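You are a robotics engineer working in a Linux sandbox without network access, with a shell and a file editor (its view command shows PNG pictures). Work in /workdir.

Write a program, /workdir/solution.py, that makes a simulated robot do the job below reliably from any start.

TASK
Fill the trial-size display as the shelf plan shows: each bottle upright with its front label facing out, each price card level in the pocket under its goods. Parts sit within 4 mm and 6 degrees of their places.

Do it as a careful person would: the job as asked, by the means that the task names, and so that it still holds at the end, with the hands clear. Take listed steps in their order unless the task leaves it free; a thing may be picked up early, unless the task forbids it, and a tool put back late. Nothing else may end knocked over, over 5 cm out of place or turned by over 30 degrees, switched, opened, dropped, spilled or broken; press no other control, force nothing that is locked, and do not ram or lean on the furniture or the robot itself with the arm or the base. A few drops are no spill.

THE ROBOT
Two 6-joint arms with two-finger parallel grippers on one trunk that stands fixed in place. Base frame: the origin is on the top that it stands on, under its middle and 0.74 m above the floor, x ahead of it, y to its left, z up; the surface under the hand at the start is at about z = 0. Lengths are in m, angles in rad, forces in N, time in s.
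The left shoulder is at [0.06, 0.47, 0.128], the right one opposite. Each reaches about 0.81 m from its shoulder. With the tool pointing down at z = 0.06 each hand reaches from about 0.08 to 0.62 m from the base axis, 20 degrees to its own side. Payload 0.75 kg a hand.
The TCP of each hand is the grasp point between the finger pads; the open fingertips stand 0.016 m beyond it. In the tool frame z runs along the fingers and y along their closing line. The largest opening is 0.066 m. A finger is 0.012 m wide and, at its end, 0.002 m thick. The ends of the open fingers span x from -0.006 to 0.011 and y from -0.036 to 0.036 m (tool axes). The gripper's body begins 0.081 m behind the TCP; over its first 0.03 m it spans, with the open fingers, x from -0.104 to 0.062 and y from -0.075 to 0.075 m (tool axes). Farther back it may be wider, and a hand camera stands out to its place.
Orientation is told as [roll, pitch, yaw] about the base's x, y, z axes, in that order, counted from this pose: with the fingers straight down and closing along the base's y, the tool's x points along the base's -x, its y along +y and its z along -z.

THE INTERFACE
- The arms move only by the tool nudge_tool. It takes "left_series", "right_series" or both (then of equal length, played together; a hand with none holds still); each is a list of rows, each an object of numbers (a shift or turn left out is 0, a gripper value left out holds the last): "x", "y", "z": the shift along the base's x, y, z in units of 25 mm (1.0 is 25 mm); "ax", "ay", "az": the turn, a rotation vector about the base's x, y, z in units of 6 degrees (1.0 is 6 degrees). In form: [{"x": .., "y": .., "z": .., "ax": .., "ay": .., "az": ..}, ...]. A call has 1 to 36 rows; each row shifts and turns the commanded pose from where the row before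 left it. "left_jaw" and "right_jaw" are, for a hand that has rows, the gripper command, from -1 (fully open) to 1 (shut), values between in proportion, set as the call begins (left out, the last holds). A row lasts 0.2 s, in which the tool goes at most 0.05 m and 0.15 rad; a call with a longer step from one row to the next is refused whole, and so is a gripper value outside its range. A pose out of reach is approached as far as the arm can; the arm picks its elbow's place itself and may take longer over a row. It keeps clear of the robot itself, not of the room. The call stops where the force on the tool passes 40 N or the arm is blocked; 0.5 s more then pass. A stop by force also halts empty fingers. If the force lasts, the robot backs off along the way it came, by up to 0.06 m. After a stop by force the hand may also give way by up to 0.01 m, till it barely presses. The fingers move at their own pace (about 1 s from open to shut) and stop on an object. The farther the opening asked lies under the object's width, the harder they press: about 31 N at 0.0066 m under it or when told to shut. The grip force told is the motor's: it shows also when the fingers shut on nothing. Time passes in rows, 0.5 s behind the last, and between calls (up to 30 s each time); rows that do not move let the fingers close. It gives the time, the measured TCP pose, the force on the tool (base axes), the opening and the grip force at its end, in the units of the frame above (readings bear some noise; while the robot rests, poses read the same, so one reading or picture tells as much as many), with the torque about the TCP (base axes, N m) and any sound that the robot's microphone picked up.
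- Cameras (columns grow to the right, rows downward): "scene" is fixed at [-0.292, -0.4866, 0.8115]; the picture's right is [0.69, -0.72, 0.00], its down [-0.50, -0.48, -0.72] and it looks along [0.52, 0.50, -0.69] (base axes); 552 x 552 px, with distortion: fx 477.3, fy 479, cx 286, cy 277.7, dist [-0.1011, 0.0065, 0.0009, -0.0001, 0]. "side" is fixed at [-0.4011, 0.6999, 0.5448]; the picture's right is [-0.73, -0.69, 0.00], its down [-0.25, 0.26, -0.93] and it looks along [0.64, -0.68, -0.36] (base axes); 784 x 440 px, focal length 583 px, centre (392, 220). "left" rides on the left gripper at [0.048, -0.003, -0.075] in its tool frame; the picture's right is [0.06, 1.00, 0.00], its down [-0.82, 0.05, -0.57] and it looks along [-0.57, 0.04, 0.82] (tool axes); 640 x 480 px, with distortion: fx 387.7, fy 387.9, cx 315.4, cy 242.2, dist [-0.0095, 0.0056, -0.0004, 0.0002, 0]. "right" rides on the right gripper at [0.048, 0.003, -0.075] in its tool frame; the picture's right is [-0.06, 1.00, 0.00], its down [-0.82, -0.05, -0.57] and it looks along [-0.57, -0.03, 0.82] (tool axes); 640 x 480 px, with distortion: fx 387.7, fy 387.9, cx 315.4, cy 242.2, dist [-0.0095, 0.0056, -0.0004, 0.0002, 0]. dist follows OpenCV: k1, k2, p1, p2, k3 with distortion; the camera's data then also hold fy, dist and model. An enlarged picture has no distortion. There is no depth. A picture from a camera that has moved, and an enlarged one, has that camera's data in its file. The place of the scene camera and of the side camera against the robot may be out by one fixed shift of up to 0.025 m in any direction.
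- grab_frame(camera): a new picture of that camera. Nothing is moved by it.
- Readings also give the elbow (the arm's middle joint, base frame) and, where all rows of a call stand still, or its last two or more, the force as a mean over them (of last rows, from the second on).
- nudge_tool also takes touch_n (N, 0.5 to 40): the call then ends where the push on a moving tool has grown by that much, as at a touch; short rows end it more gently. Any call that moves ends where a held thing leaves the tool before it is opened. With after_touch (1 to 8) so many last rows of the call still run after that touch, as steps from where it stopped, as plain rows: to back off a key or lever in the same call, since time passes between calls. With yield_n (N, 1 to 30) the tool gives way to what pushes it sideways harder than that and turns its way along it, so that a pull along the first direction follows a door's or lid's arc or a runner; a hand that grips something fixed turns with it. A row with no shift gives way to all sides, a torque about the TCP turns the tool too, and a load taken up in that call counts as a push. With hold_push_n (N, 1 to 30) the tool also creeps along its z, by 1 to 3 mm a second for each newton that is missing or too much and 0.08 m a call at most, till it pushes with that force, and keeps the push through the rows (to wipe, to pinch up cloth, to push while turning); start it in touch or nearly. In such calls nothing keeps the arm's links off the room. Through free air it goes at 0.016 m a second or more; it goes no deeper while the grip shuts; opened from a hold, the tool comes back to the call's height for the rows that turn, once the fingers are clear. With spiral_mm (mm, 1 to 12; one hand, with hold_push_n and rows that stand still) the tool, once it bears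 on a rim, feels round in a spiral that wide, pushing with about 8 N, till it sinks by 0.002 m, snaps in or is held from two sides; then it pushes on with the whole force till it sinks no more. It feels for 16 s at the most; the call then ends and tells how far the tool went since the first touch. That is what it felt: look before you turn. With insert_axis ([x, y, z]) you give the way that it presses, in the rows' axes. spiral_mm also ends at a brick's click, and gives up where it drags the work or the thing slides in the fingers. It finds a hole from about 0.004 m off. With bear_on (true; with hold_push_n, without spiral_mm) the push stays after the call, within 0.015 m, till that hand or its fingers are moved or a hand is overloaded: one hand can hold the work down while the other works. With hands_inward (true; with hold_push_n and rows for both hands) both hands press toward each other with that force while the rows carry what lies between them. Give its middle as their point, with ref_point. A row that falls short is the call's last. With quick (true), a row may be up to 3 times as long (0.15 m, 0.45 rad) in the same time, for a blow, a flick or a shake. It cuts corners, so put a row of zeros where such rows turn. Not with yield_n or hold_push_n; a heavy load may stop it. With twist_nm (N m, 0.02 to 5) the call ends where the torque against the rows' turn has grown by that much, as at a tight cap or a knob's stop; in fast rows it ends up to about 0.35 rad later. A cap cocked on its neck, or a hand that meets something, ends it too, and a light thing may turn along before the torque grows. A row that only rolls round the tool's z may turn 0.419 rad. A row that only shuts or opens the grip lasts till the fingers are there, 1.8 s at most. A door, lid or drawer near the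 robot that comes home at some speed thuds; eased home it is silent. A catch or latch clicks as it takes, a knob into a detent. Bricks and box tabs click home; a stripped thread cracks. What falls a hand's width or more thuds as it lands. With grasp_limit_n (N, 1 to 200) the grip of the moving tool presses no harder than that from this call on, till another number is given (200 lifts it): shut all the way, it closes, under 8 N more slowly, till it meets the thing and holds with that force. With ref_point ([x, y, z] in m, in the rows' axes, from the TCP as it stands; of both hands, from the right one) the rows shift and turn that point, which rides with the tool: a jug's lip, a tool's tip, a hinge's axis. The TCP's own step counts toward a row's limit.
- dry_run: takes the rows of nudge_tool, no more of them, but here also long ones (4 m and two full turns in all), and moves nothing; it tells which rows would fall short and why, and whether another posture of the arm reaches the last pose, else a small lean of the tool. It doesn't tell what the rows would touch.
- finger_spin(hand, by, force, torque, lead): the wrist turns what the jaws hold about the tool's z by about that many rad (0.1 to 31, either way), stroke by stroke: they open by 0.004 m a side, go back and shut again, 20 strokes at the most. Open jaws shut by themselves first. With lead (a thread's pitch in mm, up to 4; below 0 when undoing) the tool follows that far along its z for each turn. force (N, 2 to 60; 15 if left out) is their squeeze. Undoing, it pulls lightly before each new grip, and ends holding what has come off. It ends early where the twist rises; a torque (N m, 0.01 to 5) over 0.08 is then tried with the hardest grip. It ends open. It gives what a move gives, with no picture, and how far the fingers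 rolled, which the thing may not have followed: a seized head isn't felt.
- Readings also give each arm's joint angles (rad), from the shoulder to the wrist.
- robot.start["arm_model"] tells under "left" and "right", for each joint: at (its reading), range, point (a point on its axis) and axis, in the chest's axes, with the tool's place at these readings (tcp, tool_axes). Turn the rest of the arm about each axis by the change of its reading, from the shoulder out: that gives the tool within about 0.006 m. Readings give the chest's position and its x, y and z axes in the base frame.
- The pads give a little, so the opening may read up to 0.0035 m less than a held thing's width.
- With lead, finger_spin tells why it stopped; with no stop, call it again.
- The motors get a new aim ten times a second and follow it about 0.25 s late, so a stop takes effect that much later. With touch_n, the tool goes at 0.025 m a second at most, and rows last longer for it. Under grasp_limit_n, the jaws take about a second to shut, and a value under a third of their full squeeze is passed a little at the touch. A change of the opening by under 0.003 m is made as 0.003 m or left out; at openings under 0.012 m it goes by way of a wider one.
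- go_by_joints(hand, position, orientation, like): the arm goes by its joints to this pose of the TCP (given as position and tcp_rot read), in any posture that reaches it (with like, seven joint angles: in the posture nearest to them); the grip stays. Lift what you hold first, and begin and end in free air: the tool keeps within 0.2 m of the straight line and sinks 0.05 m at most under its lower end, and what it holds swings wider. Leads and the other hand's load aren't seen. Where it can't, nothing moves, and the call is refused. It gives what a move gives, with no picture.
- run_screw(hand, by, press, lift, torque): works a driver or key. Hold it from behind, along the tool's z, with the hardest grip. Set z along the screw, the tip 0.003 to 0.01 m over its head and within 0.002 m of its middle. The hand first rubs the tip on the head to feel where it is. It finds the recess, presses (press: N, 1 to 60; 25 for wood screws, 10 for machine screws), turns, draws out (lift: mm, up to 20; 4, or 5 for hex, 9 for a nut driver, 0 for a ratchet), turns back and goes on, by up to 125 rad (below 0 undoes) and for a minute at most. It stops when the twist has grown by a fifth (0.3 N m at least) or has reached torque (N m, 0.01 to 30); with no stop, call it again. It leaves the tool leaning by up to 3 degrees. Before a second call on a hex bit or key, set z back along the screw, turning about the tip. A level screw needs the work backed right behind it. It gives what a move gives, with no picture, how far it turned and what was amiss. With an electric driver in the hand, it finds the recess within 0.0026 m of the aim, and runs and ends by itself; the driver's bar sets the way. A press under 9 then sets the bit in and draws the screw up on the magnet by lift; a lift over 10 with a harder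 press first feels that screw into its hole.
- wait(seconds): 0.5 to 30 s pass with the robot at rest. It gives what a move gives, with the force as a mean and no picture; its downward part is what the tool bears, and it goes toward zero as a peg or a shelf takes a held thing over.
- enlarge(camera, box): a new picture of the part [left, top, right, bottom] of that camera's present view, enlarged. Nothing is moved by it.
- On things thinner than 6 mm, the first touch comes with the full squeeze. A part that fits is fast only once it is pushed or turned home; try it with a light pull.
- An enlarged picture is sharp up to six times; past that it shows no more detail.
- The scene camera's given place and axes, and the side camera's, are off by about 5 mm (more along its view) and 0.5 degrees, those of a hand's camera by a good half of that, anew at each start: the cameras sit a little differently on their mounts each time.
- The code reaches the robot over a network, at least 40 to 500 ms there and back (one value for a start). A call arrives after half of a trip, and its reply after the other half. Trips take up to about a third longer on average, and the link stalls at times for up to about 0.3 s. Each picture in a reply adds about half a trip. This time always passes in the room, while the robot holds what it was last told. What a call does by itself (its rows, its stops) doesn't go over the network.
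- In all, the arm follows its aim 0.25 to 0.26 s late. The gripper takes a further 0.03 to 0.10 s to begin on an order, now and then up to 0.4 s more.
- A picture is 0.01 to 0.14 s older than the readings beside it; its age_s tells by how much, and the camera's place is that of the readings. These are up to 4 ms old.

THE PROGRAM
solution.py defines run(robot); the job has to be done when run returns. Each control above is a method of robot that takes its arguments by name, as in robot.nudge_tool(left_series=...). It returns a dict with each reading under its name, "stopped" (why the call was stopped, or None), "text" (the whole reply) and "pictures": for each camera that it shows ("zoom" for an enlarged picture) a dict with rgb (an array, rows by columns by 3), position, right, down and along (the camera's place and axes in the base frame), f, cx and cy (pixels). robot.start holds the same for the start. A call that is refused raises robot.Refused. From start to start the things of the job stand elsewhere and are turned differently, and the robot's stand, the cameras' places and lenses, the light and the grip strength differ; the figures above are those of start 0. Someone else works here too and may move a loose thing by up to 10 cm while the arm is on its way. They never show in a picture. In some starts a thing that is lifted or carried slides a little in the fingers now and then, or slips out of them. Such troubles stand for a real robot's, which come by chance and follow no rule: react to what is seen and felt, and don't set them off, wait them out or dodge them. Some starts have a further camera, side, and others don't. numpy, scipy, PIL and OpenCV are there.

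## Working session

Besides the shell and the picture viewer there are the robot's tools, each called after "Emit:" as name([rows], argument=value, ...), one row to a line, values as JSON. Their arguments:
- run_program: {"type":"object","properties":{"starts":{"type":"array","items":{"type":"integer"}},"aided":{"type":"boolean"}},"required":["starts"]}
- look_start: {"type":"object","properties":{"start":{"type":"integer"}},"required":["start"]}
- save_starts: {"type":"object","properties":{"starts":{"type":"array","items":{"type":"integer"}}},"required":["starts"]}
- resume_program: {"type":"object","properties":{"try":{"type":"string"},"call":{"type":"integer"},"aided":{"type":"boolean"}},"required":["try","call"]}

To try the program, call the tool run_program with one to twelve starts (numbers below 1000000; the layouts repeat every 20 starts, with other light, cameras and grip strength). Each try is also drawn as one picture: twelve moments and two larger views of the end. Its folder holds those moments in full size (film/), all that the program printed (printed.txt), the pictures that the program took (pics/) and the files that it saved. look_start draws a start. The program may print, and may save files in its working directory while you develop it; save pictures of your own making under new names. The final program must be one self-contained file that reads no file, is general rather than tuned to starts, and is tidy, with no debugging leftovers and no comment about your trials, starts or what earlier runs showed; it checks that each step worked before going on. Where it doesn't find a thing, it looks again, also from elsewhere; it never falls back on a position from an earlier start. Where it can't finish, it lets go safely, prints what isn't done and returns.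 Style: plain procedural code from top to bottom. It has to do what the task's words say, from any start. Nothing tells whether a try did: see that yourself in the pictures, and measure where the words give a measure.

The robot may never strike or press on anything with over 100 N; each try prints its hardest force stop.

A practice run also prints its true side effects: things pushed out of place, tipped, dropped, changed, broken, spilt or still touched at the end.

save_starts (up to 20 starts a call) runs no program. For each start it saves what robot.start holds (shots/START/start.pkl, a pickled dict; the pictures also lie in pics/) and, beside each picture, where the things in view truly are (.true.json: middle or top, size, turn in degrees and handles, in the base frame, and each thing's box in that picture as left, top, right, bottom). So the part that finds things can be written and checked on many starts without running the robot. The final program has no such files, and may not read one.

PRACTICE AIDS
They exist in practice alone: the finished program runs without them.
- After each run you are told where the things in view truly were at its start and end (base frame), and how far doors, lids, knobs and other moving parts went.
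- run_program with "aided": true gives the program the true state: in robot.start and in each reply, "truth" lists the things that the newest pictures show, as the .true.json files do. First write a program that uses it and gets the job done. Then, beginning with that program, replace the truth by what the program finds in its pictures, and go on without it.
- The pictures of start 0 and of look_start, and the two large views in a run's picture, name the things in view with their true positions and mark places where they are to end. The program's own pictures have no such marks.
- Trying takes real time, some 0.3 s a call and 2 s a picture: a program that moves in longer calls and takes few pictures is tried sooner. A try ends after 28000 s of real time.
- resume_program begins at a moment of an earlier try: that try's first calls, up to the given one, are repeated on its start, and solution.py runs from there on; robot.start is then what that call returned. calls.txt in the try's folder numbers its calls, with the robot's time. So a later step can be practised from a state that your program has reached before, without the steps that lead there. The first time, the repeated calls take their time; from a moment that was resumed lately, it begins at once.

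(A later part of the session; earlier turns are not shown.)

View /workdir/v/a.png

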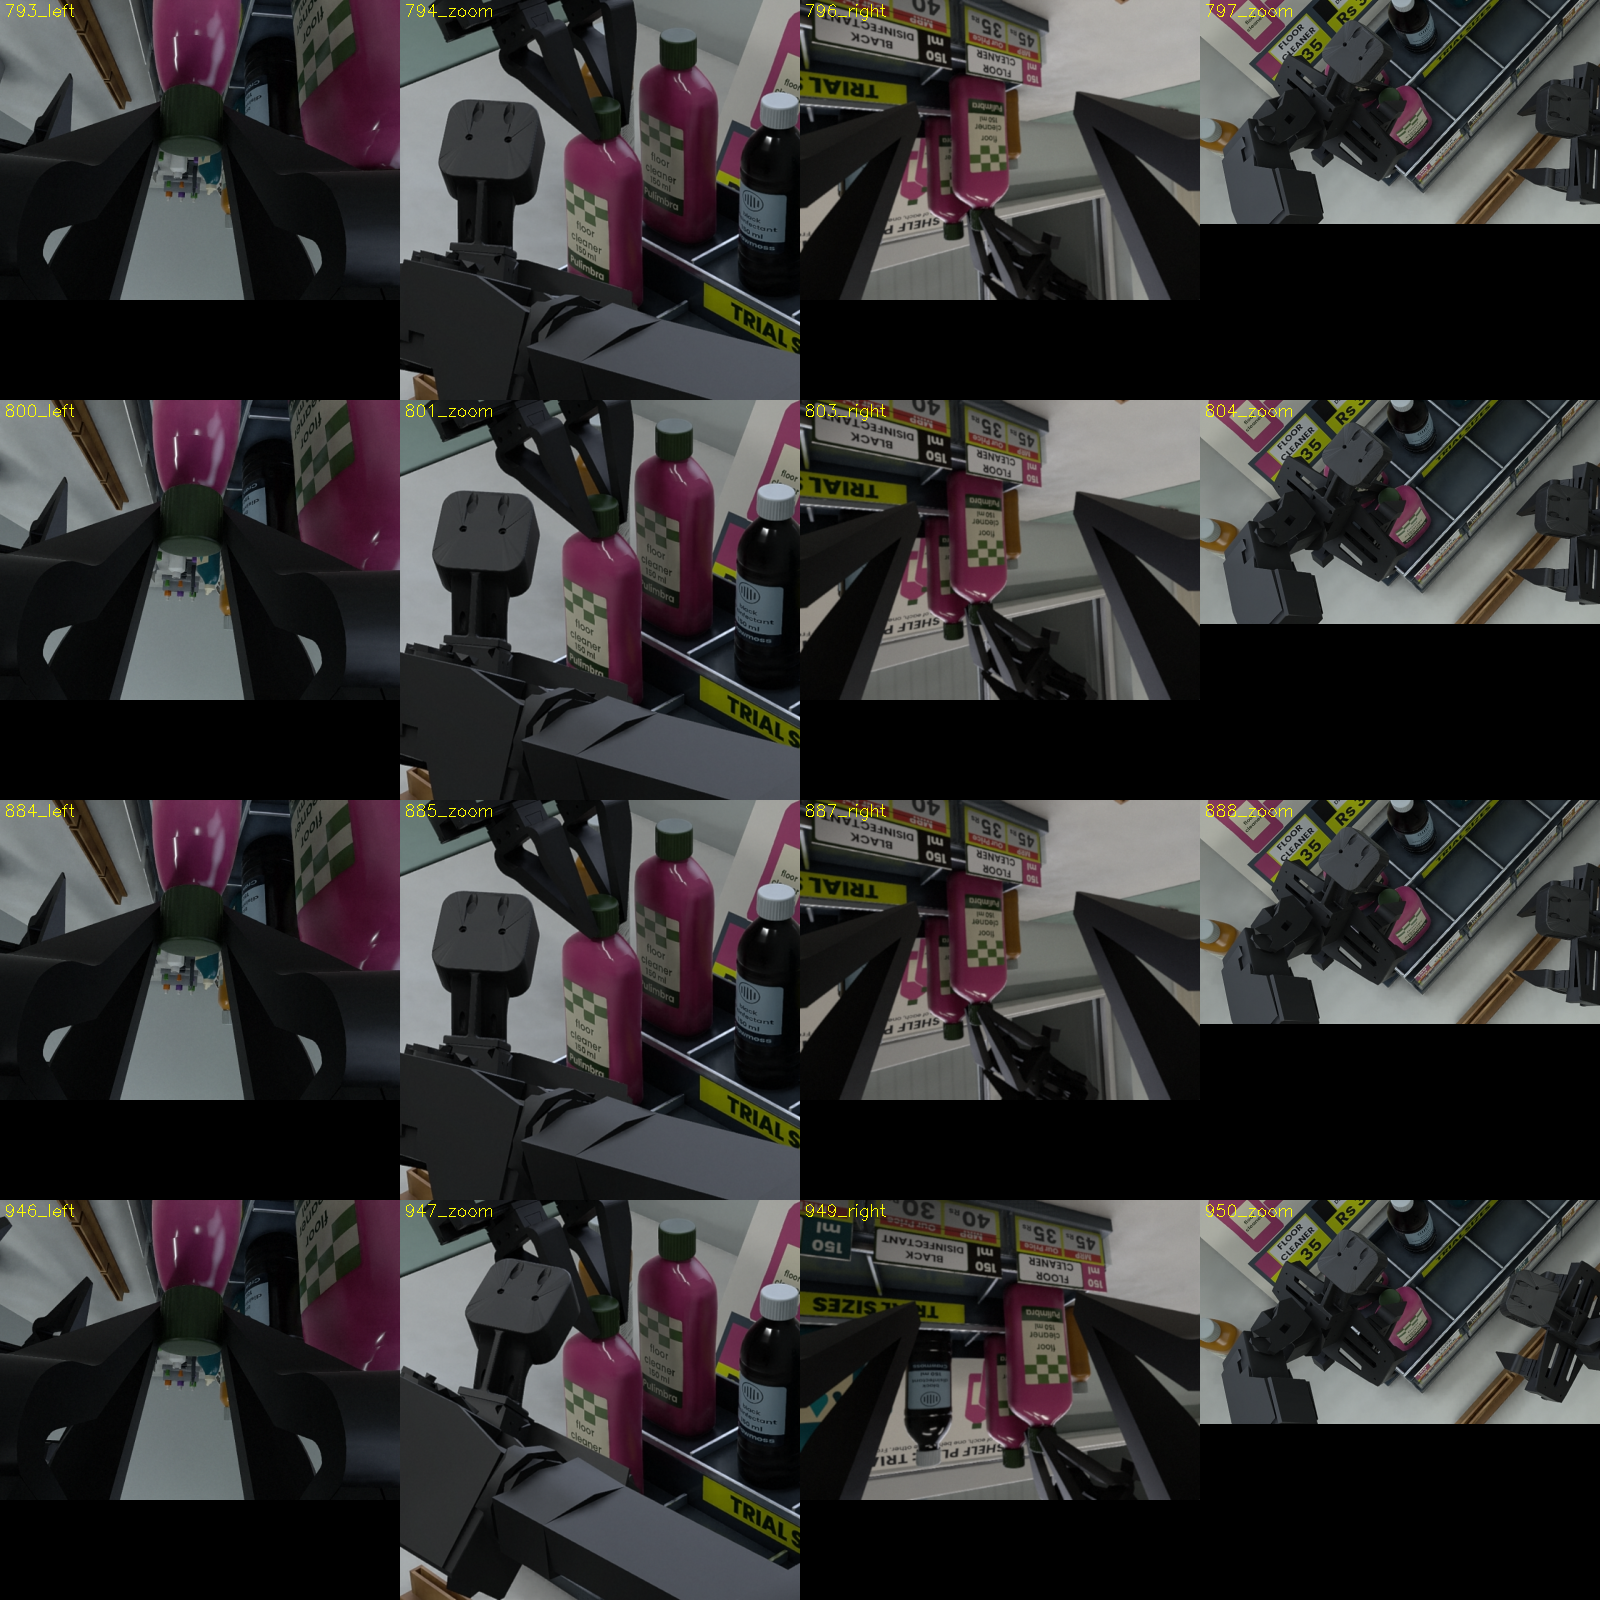

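```bash
cd /workdir && cmp solution.py solution_v5.py && echo same && wc -l solution.py && cat src/h_job.py
```

```text
same
1984 solution.py


# ---------------------------------------------------------------- choosing moves

EASY, MOST_TRIES = 5, 12
# Where a card's foot is aimed, try by try, in mm from the middle of its pocket.
CARD_AIMS = [(-.5, -.3), (-.5, -.3), (-.5, -1.1), (-.5, .5), (-1.3, -.3), (.5, -.3), (-.5, -.3)]


def hover(tool):
    """The pose from which the hand goes down to this one, and to which it backs off."""
    return raised(tool, 30 * MM) @ pose(-25 * MM * UP)


def tool_costs(world, arm, part, hold, tools):
    """How awkward it is for the arm to have its fingers round the part at each of these tool poses; inf where it cannot."""
    q, hovering, lifted = [readings_for(arm, poses) for poses in (tools, hover(tools), raised(tools, part.model.lift))]
    spare = np.min([play(q), play(hovering), play(lifted)], 0)
    possible = (spare > 0) & (abs(tools[:, 2, 1]) < .15) & (tools[:, 2, 2] < .05)
    costs = np.full(len(tools), np.inf)
    if possible.any():
        balls = arm_balls(arm, q[possible], hold.opening)
        balls[:, 10:, 3] += 6 * MM
        balls[:, :4, 3] -= 4 * MM
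        room = room_around(np.hstack([balls, arm_balls(arm, hovering[possible], OPEN)]), obstacles(world, part), ROBOT_BALLS)
        room = np.min([room, room_by_robot(arm, q[possible], hold.opening), room_by_robot(arm, hovering[possible], OPEN)], 0)
        pitch = np.arctan2(-tools[possible, 2, 0], -tools[possible, 2, 2])
        costs[possible] = np.where(room > 3 * MM, .008 / room, np.inf) + .12 / (spare[possible] + .06) + ((pitch - .05) / .45) ** 2
    return costs


def grasp_costs(world, part, hold, T):
    """For each arm, the cost of each of this hold's grasps on the part in the pose T."""
    return [tool_costs(world, arm, part, hold, T @ hold.grasps) for arm in world.arms]


def distrust(part, arm, hold):
    """What each of this hold's grasps costs more because ones like it have failed on the part."""
    gaps = [apart(hold.grasps, failed.grasp) / 20 for failed in part.failures if failed.arm is arm]
    return 3 * np.exp(-np.square(gaps)).sum(0)


def best_carry(world, part, hold, starts, target):
    """The best way to carry the part to target, given the costs of grasping it where it starts."""
    carries = []
    for arm, costs in zip(world.arms, starts):
        costs, usable = costs + distrust(part, arm, hold), np.isfinite(costs)
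        if usable.any():
            costs[usable] += tool_costs(world, arm, part, hold, target @ hold.grasps[usable])
        carries.append(Record(cost=costs.min(), arm=arm, part=part, hold=hold, grasp=hold.grasps[costs.argmin()], target=target))
    return cheapest(carries)


def cheapest(carries):
    return min(carries, key=lambda carry: carry.cost, default=Record(cost=np.inf))


def free_spots(world, part):
    """Poses, in random order, in which the bottle could stand on the top with room round it."""
    spots = standing(np.arange(.09, .56, .015), np.arange(*world.span, .015), [0])
    spots = spots[room_around(moved_balls(spots, balls_at([(0, 0, 66)], 0)), obstacles(world, part), ROBOT_BALLS) > 65 * MM]
    spots = spots[np.argsort(rng.random(len(spots)) * (.02 + abs(spots[:, 1, 3])) ** 2)]
    return spots @ pose(axes=about(2, rng.integers(24, size=len(spots)) * 15 * DEG))


def is_free(world, part, place):
    """Whether no other part is in the way of this one at the place."""
    others = box_set([other for other in world.parts if other is not part])
    return room_around(moved_balls(place.T, part.model.balls), others, ROBOT_BALLS) > 0


def plan(world, part, place, away_from=None):
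    """The next carry that brings the part to the place: straight there, or to a spot where it is taken anew.

    With away_from, the part is only put aside, clear of these points.
    """
    best, usual, easiest = cheapest([]), part.model.hold, np.inf
    for hold in part.model.holds_lying if is_lying(part.T) else [usual]:
        starts = grasp_costs(world, part, hold, part.T)
        if away_from is None and is_free(world, part, place):
            best = cheapest([best, best_carry(world, part, hold, starts, place.T)])
        if best.cost > EASY and not is_card(part) and np.isfinite(starts).any():
            spots = free_spots(world, part)
            if away_from is not None:
                spots = spots[length(spots[:, None, :3, 3] - away_from).min(1) > .17]
            for spot in np.vstack([spots[:90], spots[90::len(spots) // 30 + 1]]):
                carry = best_carry(world, part, hold, starts, spot)
                easiest = min(easiest, carry.cost)
                if carry.cost < best.cost:
                    onward = best_carry(world, part, usual, grasp_costs(world, part, usual, spot), place.T).cost
                    carry.cost += 2 + min(onward, 40 + 50 * abs(spot[1, 3]))
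                    best = cheapest([best, carry])
    if is_lying(part.T) and min(best.cost, easiest) > 2.5 * EASY:
        best = cheapest([best] + [plan_relaying(world, part, hold) for hold in part.model.holds_lying])
    best.place, best.steps = place, [pick, deliver]
    return best


def plan_relaying(world, part, hold):
    """The best carry that lays a fallen bottle down elsewhere, where there is room to stand it up."""
    best, starts = cheapest([]), grasp_costs(world, part, hold, part.T)
    if not np.isfinite(starts).any():
        return best
    spots = free_spots(world, part) @ pose(-middle_of(part) * [1, 1, 0]) @ part.T
    spots = spots[room_around(moved_balls(raised(spots, .03), part.model.balls), obstacles(world, part), ROBOT_BALLS) > 25 * MM]
    from_cap_end = hold.grasps[hold.grasps[:, 2, 2] < -.55]
    for spot in spots[rng.permutation(len(spots))[:150]]:
        carry = best_carry(world, part, hold, starts, spot)
        if carry.cost + 2 * EASY < best.cost:
            carry.cost += 2 * EASY + min(tool_costs(world, arm, part, hold, spot @ from_cap_end).min() for arm in world.arms)
            best = cheapest([best, carry])
    return best


def plan_shove(world, part, place, arm, count=15000):
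    """The stroke of the shut fingers that slides and turns a fallen bottle so that the hand gets most room at its cap."""
    spots = np.c_[middle_of(part)[:2] + rng.uniform(-.11, .11, (count, 2)), np.full(count, 26 * MM)]
    ways = unit((apply(part.T, np.outer(rng.uniform(.01, .11, count), UP)) - spots) * [1, 1, 0])
    starts = pose(spots, pointing(rng.uniform(0, 2 * np.pi, count), rng.uniform(0, .7, count)))
    levers = np.cross(spots - middle_of(part), ways) * UP
    steps = .05 * np.c_[ways * .04 ** 2, levers] / (.04 ** 2 + levers[:, 2:] ** 2)

    def room(tools, but=None):
        q = readings_for(arm, tools)
        allowed = (play(q) > .05) & (room_by_robot(arm, q, 0) > 8 * MM)
        return np.where(allowed, room_around(arm_balls(arm, q, 0), obstacles(world, but), ROBOT_BALLS), -1)

    possible, middle = room(pose(.02 * ways) @ starts) < 0, pose(part.model.middle[0])
    for share in (0, .5, 1):
        moved = nudged(part.T @ middle, share * steps) @ inverse(middle)
        possible &= (room(raised(starts, share * .05)) > 3 * MM) & (room(pose(share * .065 * ways) @ starts, part) > 6 * MM)
        possible &= room_around(moved_balls(raised(moved, .015), part.model.balls), obstacles(world, part), ROBOT_BALLS) > -2 * MM
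    if not possible.any():
        return cheapest([])
    starts, ways, grasps = starts[possible], ways[possible], part.model.holds_lying[0].grasps
    grasps = grasps[np.argsort(abs((part.T @ grasps)[:, 2, 1]) + (part.T @ grasps)[:, 2, 2] / 4)[:12]]
    rooms = room_around(moved_balls(moved[possible, None] @ grasps, HAND_BALLS), obstacles(world, part), ROBOT_BALLS).mean(1)
    best = rooms.argmax()
    return Record(steps=[shove], cost=-rooms[best], arm=arm, part=part, place=place, grasp=inverse(part.T) @ starts[best],
                  start=starts[best], end=pose(.065 * ways[best]) @ starts[best])


def suited(world, place):
    """The parts that could go to this place, the nearest first."""
    taken = [other.part for other in world.places if other is not place]
    parts = [part for part in world.parts if (part.sort, part.kind) == (place.sort, place.kind) and not among(part, taken)]
    return sorted(parts, key=lambda part: length(part.T[:3, 3] - place.T[:3, 3]))


def open_places(world):
    """Enter which part stands at which place; gives the places that still need work."""
    for place in world.places:
        place.part = None
        place.part = next((part for part in suited(world, place) if miss(part, place) < 5), None)
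    return [place for place in world.places if not (place.part and miss(place.part, place) < min(.6 + .04 * place.tries, .8))]


def make_room(world, cramped):
    """Carries that take standing bottles away from these parts and places: into the back row if they belong there."""
    points = np.array([point for part, place in cramped for point in [middle_of(part)] + is_card(part) * [place.T[:3, 3]]])
    for part in sorted(loose_bottles(world), key=lambda part: length(part.T[:3, 3] - points).min()):
        back, front = [place for place in world.places if (place.sort, place.kind) == (part.sort, part.kind)]
        if length(part.T[:3, 3] - points).min() < .16 and is_upright(part.T):
            yield plan(world, part, back) if is_free(world, part, back) else plan(world, part, front, points)


def offers(world, places):
    """Moves, best first. What needs most room goes first: fallen bottles, cards, the back row, the front row."""
    cramped = [(part, place) for place in places if place.tries < MOST_TRIES - 3
               for part in suited(world, place) if is_card(part) or not is_upright(part.T)]
    if cramped:
        carries = [plan(world, part, place) for part, place in sorted(cramped, key=lambda pair: is_card(pair[0]))]
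        yield from (carry for carry in carries if carry.cost < 2 * EASY)
        yield from make_room(world, cramped)
        yield from (carry for carry in carries if np.isfinite(carry.cost) and len(carry.part.failures) < 4)
        for part, place in cramped:
            if not is_card(part):
                yield cheapest([plan_shove(world, part, place, arm) for arm in world.arms])
    for place in sorted(places, key=lambda place: (place.row, place.part is None, place.tries)):
        parts = [place.part] if place.part else suited(world, place)
        yield cheapest([plan(world, part, place) for part in parts if is_free(world, part, place)])


def choose(world):
    places = [place for place in open_places(world) if place.tries < MOST_TRIES]
    return next((move for move in offers(world, places) if np.isfinite(move.cost) and move.place.tries < MOST_TRIES), None)


# ---------------------------------------------------------------- carrying

def measure(world, part, arm):
    """Find the part, which is at rest, from where the arm's hand is now."""
    found = locate(world, part, pictures_of(world, part, arm))
    if found.score < CONVINCING:
        raise Trouble('the %s is not to be seen where it was' % part.name)
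    part.T = found.T
    take_bearings(arm, found.views[0])


def gripping(arm):
    return bool(arm.held) and abs(arm.gap - arm.hold.thickness) < 5 * MM


def measure_held(world, carry):
    """Find how the part sits in the fingers, and where it is."""
    arm, part = carry.arm, carry.part
    if not gripping(arm):
        raise Trouble('the %s is not in the fingers' % part.name)
    views = pictures_of(world, part, arm)
    take_bearings(arm, views[0])
    tool = true_tool(arm, arm.q)
    axes = np.kron(np.eye(2), tool[:3, :3])
    play_in_hand = np.diag(np.square([3 * MM, .7 * MM, 3 * MM, .7 * DEG, 5 * DEG, .7 * DEG])) if is_card(part) else spread(4, 4, 4, 5)
    covariance = axes @ play_in_hand @ axes.T + views[0].covariance
    found = refit(world, part, views, tool @ arm.grip, tool @ arm.seat, covariance)
    if found.score < PLAIN or is_lying(carry.origin):
        swings = tool @ pose(carry.hold.pads, about(1, np.arange(-94.5, 95, 4.5) * DEG)) @ pose(-carry.hold.pads) @ inverse(carry.grasp)
        swung = best_of([refit(world, part, views, T, T, covariance) for T in swings])
        if swung.score > max(found.score + .04, CONVINCING):
            found, arm.seat = swung, inverse(tool) @ swung.T
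    if found.score < CONVINCING:
        raise Trouble('the %s is not to be seen in the fingers' % part.name)
    take_bearings(arm, found.views[0])
    part.T, arm.grip = found.T, inverse(true_tool(arm, arm.q)) @ found.T


def pick(world, carry):
    arm, part, planned = carry.arm, carry.part, carry.part.T @ carry.grasp
    park(world, other_arm(world, arm))
    set_fingers(world, arm, OPEN)
    travel(world, arm, hover(planned))
    settle(world, arm, hover(planned), 3 * MM)
    measure(world, part, arm)
    if part.failures and apart(part.T @ carry.grasp, planned) > 15:
        carry.grasp = carry.hold.grasps[apart(part.T @ carry.hold.grasps, planned).argmin()]
    tool = part.T @ carry.grasp
    if apart(tool, planned) > 15:
        raise Trouble('the %s is not where it was' % part.name)
    set_fingers(world, arm, carry.hold.opening)
    settle(world, arm, raised(tool, 25 * MM), 2 * MM)
    settle(world, arm, raised(tool, 3 * MM), 2 * MM)
    settle(world, arm, tool)
    set_fingers(world, arm, 0)
    arm.held, arm.hold, carry.origin = part, carry.hold, part.T
    arm.grip = arm.seat = inverse(carry.grasp)
    if not gripping(arm):
        raise Trouble('the fingers did not close on the %s' % part.name)
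    if is_lying(part.T):
        glide(world, arm, raised(tool, 150 * MM))
        measure_held(world, carry)
    else:
        glide(world, arm, raised(tool, part.model.lift))


def line_up(world, carry, goal):
    """Correct the held part's pose until the cameras see it at goal."""
    for _ in range(4):
        settle(world, carry.arm, goal @ inverse(carry.arm.grip), .6 * MM)
        measure_held(world, carry)
        step = offset(carry.part.T, goal)
        if length(step[:2]) < MM and length(step[3:]) < 1.5 * DEG:
            break


def can_put(world, carry, target):
    """Whether the arm has the reach and the room to set the part down at target, as it sits in the fingers."""
    tool = target @ inverse(carry.arm.grip)
    return is_card(carry.part) or np.isfinite(tool_costs(world, carry.arm, carry.part, carry.hold, tool[None])[0])


def put(world, carry, target):
    """Set the held part down: a card is first dipped into its slot, to see that it does not catch on the rim."""
    arm, part, model, helper = carry.arm, carry.part, carry.part.model, other_arm(world, carry.arm)
    exact = is_card(part) or is_upright(target) and target[2, 3] > .02
    above = raised(target, model.lift)
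    park(world, helper)
    travel(world, arm, above @ inverse(arm.grip))
    settle(world, arm, above @ inverse(arm.grip), 3 * MM)
    if exact or part.failures:
        attempt(turn_camera_to, world, helper, surface_of(Record(T=raised(target, model.poise), model=model)))
    grip = arm.grip
    measure_held(world, carry)
    if length(offset(arm.grip, grip)[3:]) > 8 * DEG and not can_put(world, carry, target):
        raise Trouble('the %s has swung in the fingers' % part.name)
    settle(world, arm, above @ inverse(arm.grip), 4 * MM)
    for count, (x, y) in enumerate(CARD_AIMS):
        aim = target @ pose(np.array([x, y, 0]) * MM) if is_card(part) else target
        if exact:
            line_up(world, carry, raised(aim, model.poise))
        else:
            settle(world, arm, raised(aim, model.poise) @ inverse(arm.grip))
        glide(world, arm, raised(aim, model.dip) @ inverse(arm.grip), .1)
        measure_held(world, carry)
        step = offset(part.T, raised(target, max(model.dip, 0)))
        allowed = (2.5 if is_card(part) else 1.5 + .2 * count if exact else 8) * MM
        if length(step[:2]) < allowed and step[2] < 2.5 * MM and length(step[3:]) < 3.5 * DEG:
            break
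        glide(world, arm, raised(true_tool(arm, arm.q), model.poise - model.dip))
    else:
        raise Trouble('the %s does not go where it should' % part.name)
    if is_card(part):
        glide(world, arm, raised(aim, 8 * MM) @ inverse(arm.grip), .1)
        glide(world, arm, raised(aim, -2 * MM) @ inverse(arm.grip), .1)
    part.T = target if is_card(part) else pose(np.r_[part.T[:2, 3], target[2, 3]], target[:3, :3])
    let_go(world, arm)
    measure(world, part, arm)


def let_go(world, arm):
    arm.held = None
    set_fingers(world, arm, arm.hold.opening)
    tool = true_tool(arm, arm.q)
    glide(world, arm, raised(tool, 25 * MM))
    glide(world, arm, hover(tool))
    set_fingers(world, arm, OPEN)


def refuge(world, carry):
    """Where on the top the held bottle can best be stood as it is gripped."""
    part = carry.part
    spots = np.vstack([free_spots(world, part)[:800] for _ in range(4)])
    costs = tool_costs(world, carry.arm, part, carry.hold, spots @ inverse(carry.arm.grip)) + 5 * length(spots[:, :3, 3] - part.T[:3, 3])
    if not np.isfinite(costs).any():
        raise Trouble('there is nowhere to stand the %s' % part.name)
    return spots[costs.argmin()]


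def deliver(world, carry):
    """Put the held part at its target, or aside if it sits in the fingers in a way that does not allow that."""
    put(world, carry, carry.target if can_put(world, carry, carry.target) else refuge(world, carry))


def put_back(world, carry):
    put(world, carry, carry.origin if is_card(carry.part) else refuge(world, carry))


def rise(world, arm):
    glide(world, arm, raised(true_tool(arm, arm.q), arm.held.model.lift))


def lower(world, arm):
    """Bring the held part straight down onto whatever is under it."""
    heights = -np.arange(0, .5, .002)
    room = room_around(moved_balls(raised(arm.held.T, heights), arm.held.model.balls), box_set(solids(world, arm.held)), ROBOT_BALLS)
    glide(world, arm, raised(true_tool(arm, arm.q), heights[np.argmax(room < 0)]), .15)


def recover(world, carry):
    """After a mishap, get the hand empty and clear, and find out where the part is."""
    arm, part = carry.arm, carry.part
    part.failures.append(carry)
    print('Recovering from a mishap with the %s.' % part.name)
    for step in (deliver, deliver, put_back, put_back):
        if gripping(arm):
            attempt(rise, world, arm)
            attempt(step, world, carry)
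    if gripping(arm):
        attempt(lower, world, arm)
    if arm.held:
        attempt(let_go, world, arm)
    find_again(world, part, all_pictures(world))


def shove(world, stroke):
    arm, part = stroke.arm, stroke.part
    park(world, other_arm(world, arm))
    park(world, arm)
    set_fingers(world, arm, 0)
    travel(world, arm, raised(stroke.start, .05))
    settle(world, arm, raised(stroke.start, .05), 2 * MM)
    measure(world, part, arm)
    glide(world, arm, stroke.start, .12)
    settle(world, arm, stroke.start, 2 * MM)
    glide(world, arm, stroke.end, .12)
    glide(world, arm, raised(stroke.end, .05))
    del part.failures[1:]
    park(world, arm)
    set_fingers(world, arm, OPEN)
    find_again(world, part, all_pictures(world))


def fill(world):
    while move := choose(world):
        move.place.tries += 1
        went_well = all(attempt(step, world, move) for step in move.steps)
        if not went_well:
            attempt(recover, world, move)
        open_places(world)
        attempt(watch, world, loose_bottles(world) if went_well else all_bottles(world))


def prepare(world):
    find_things(world, survey(world))


def run(robot):
    start = robot.start
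    world = Record(robot=robot, arms=[make_arm(start, name) for name in SHOULDERS], parts=[], places=[],
                   display=Record(model=display_model(), T=pose()), fixtures=[], no_go=[UNKNOWN])
    arms = {arm.name: arm for arm in world.arms}
    world.cameras = {name: make_camera(picture, arms.get(name)) for name, picture in start['pictures'].items()}
    if attempt(prepare, world):
        for _ in range(4):
            attempt(fill, world)
            attempt(inspect, world)
            if not open_places(world):
                break
    park_both(world)
    if not world.places:
        print('Not done: nothing was put into the display.')
    for place in open_places(world):
        print('Not done: the %s %s %s.' % (place.kind, place.sort, ('in its pocket', 'in the back row', 'in the front row')[place.row]))
```

```bash
cd /workdir && cat src/f_looking.py
```

```text
# ---------------------------------------------------------------- looking

LOCKED_ON = .42


def make_camera(picture, arm):
    view = make_view(picture)
    bend = picture['dist'][0] if picture.get('dist') is not None else 0
    return Record(T=view.T, focal=view.focal, centre=view.centre, free=view.free, bend=bend, arm=arm, sure=bool(arm),
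                  covariance=spread(2, 2, .4, .4) if arm else spread(25, 25, 1, 1))


def blank_view(world, name):
    """What this camera has in view, without a picture."""
    camera = world.cameras[name]
    arm = camera.arm
    view = Record(name=name, T=true_camera(arm, arm.q) if arm else camera.T, focal=camera.focal, centre=camera.centre,
                  free=camera.free.copy(), balls=robot_balls([each for each in world.arms if each is not arm]))
    if arm:
        mask_fingers(view, arm)
    return view


def take(world, name, middle=None, radius=0):
    """A new picture from this camera, enlarged to the ball round middle if that is given."""
    camera = world.cameras[name]
    size, arm, share = np.array(camera.free.shape[::-1]), camera.arm, 1
    if arm:
        take_readings(world, world.robot.wait(seconds=.5))
    blank = blank_view(world, name)
    if middle is not None:
        local = (middle - blank.T[:3, 3]) @ blank.T[:3, :3]
        flat = local[:2] / max(local[2], .01)
        share = max(2 * radius * camera.focal[0] / max(local[2], .01) / size.min(), 1 / 6)
    if share < .8:
        centre = flat * max(1 + camera.bend * flat @ flat, .8) * camera.focal + camera.centre
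        corner = np.clip(centre - share * size / 2, 0, size - share * size)
        reply = world.robot.enlarge(camera=name, box=[int(edge) for edge in np.r_[corner, corner + share * size]])
    else:
        reply = world.robot.grab_frame(camera=name)
    view = make_view(reply['pictures']['zoom' if share < .8 else name])
    if arm:
        view.q = arm.q
        mask_fingers(view, arm)
    view.name, view.T, view.balls, view.covariance = name, blank.T, blank.balls, camera.covariance
    return view


def vantage(world, arm, targets):
    """Joint readings at which this arm's camera has a good view of these points (rows of point and normal)."""
    points, normals, count = targets[:, :3], targets[:, 3:6], 4000
    eyes = rng.uniform((-.08, -.2, .13), (.55, .6, .42), (count, 3)) * [1, arm.side, 1]
    rays = points.mean(0) - eyes
    axes = pointing(np.arctan2(rays[:, 1], rays[:, 0]) + rng.normal(0, .08, count),
                    np.arccos(-unit(rays)[:, 2]) - rng.uniform(18, 45, count) * DEG)
    q = readings_for(arm, pose(eyes - axes @ arm.mount[:3, 3], axes))
    q = q[(play(q) > .08) & (length(rays) > .17)]
    q = q[clearance(world, arm, q) > MARGIN + 12 * MM]
    other = other_arm(world, arm)
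    q = q[room_around(arm_balls(arm, q, arm.gap), box_set([]), arm_balls(other, other.q, other.gap)) > 55 * MM]
    if not len(q):
        raise Trouble('the %s arm has nowhere to look from' % arm.name)
    cameras = true_camera(arm, q)
    rays = cameras[:, None, :3, 3] - points
    worth = np.clip((unit(rays) * normals).sum(-1), 0, .8) / np.sqrt(length(rays) + .1)
    view, boxes, best = blank_view(world, arm.name), box_set(solids(world)), (-1, 0)
    for k in np.argsort(-worth.sum(1))[:200]:
        view.T = cameras[k]
        lifted = points + 7 * MM * unit(rays[k])
        best = max(best, (worth[k] @ in_sight(view, lifted, boxes) / (1 + .1 * length((q[k] - arm.q) * LEVERS)), k))
    return q[best[1]]


def turn_camera_to(world, arm, targets):
    travel_to_readings(world, arm, vantage(world, arm, targets))


def park(world, arm):
    """Bring the hand to where it is out of the way and its camera looks over the top."""
    T = pose((.14, arm.side * .5, .33), pointing(-1.1 * arm.side, .15))
    if length(offset(tool_for(arm.name, arm.q), T) * [1, 1, 1, .1, .1, .1]) > .04:
        travel_to_readings(world, arm, joints_for(arm.name, T))


def park_both(world):
    for arm in sorted(world.arms, key=lambda arm: true_tool(arm, arm.q)[0, 3]):
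        attempt(park, world, arm)


def learn(world, view):
    """Take a camera pose that was measured against the display into the calibration."""
    camera = world.cameras[view.name]
    if camera.arm:
        camera.arm.sightings.append((view.q, view.T, view.covariance))
        calibrate(camera.arm)
    else:
        camera.T, camera.covariance, camera.sure = view.T, view.covariance + spread(.5, .5, .05, .05), True


def usable_cameras(world):
    return [name for name, camera in world.cameras.items() if camera.sure]


def retry_cameras(world):
    """Give the fixed cameras whose pose is not yet known another try at the display."""
    for name, camera in world.cameras.items():
        if not camera.sure:
            view = take(world, name, world.display.T[:3, 3], .25)
            if search_camera(view, world.display, solids(world)) > LOCKED_ON:
                learn(world, view)


def find_display(display, views):
    """Find the display roughly, by its colours; a finding counts if two cameras lock on to its edges there."""
    seeds = standing(np.arange(.15, .6, .02), np.arange(-.4, .4, .02), np.arange(-30, 31, 6) * DEG)
    by_colour = colour_judge(display.model.spots, views)
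    for T, _ in search(lambda poses, _: by_colour(poses, True), seeds, 20, .06, spread(12, 0, 0, 3)):
        if sum(search_camera(Record(**vars(view)), Record(model=display.model, T=T), []) > LOCKED_ON for view in views) > 1:
            display.T = T
            break


def survey(world):
    """Look the top over from above with every camera, find the display, and calibrate on it."""
    display = world.display
    for arm in world.arms:
        park(world, arm)
    views = [take(world, name, np.array([.3, 0, .05]), .5) for name in world.cameras]
    find_display(display, views)
    for arm in world.arms:
        for x, y, z, azimuth, pitch in LOOKOUTS:
            y = max(y + arm.side * display.T[1, 3], INNERMOST)
            attempt(travel, world, arm, pose((x, arm.side * y, z), pointing(arm.side * azimuth, pitch)))
            views.append(take(world, arm.name))
        park(world, arm)
        own = [view for view in views if view.name == arm.name]
        find_mount(arm, own)
        for view in own:
            view.T = true_camera(arm, view.q)
    find_display(display, views)
    guesses, weights = [], []
    for view in views:
        told = view.T
        view.sure = search_camera(view, display, []) > LOCKED_ON
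        guesses.append(offset(told @ inverse(view.T) @ display.T, display.T))
        weights.append([1, 1, 1, 1, 1, 1 if world.cameras[view.name].arm else 30 / (1 + view.covariance[5, 5] / (.5 * DEG) ** 2)])
    for view, guess in zip(views, guesses):
        view.sure &= length((guess - np.median(guesses, 0))[:2]) < .07
    sure = [view.sure for view in views]
    if sum(sure) < 3:
        raise Trouble('the display is not to be found')
    rough = display.T
    display.T = nudged(rough, np.average(np.array(guesses)[sure], 0, np.array(weights)[sure]) * [1, 1, 0, 0, 0, 1])
    for view in compress(views, sure):
        view.T = display.T @ inverse(rough) @ view.T
        learn(world, view)
        view.covariance = view.covariance + spread(.5, .5, .05, .05)
    retry_cameras(world)
    views = [view for view in views if world.cameras[view.name].sure]
    for view in views:
        if not view.sure:
            camera = world.cameras[view.name]
            view.T, view.covariance = ((true_camera(camera.arm, view.q), 4 * camera.covariance) if camera.arm
                                       else (camera.T, camera.covariance))
    return views
```

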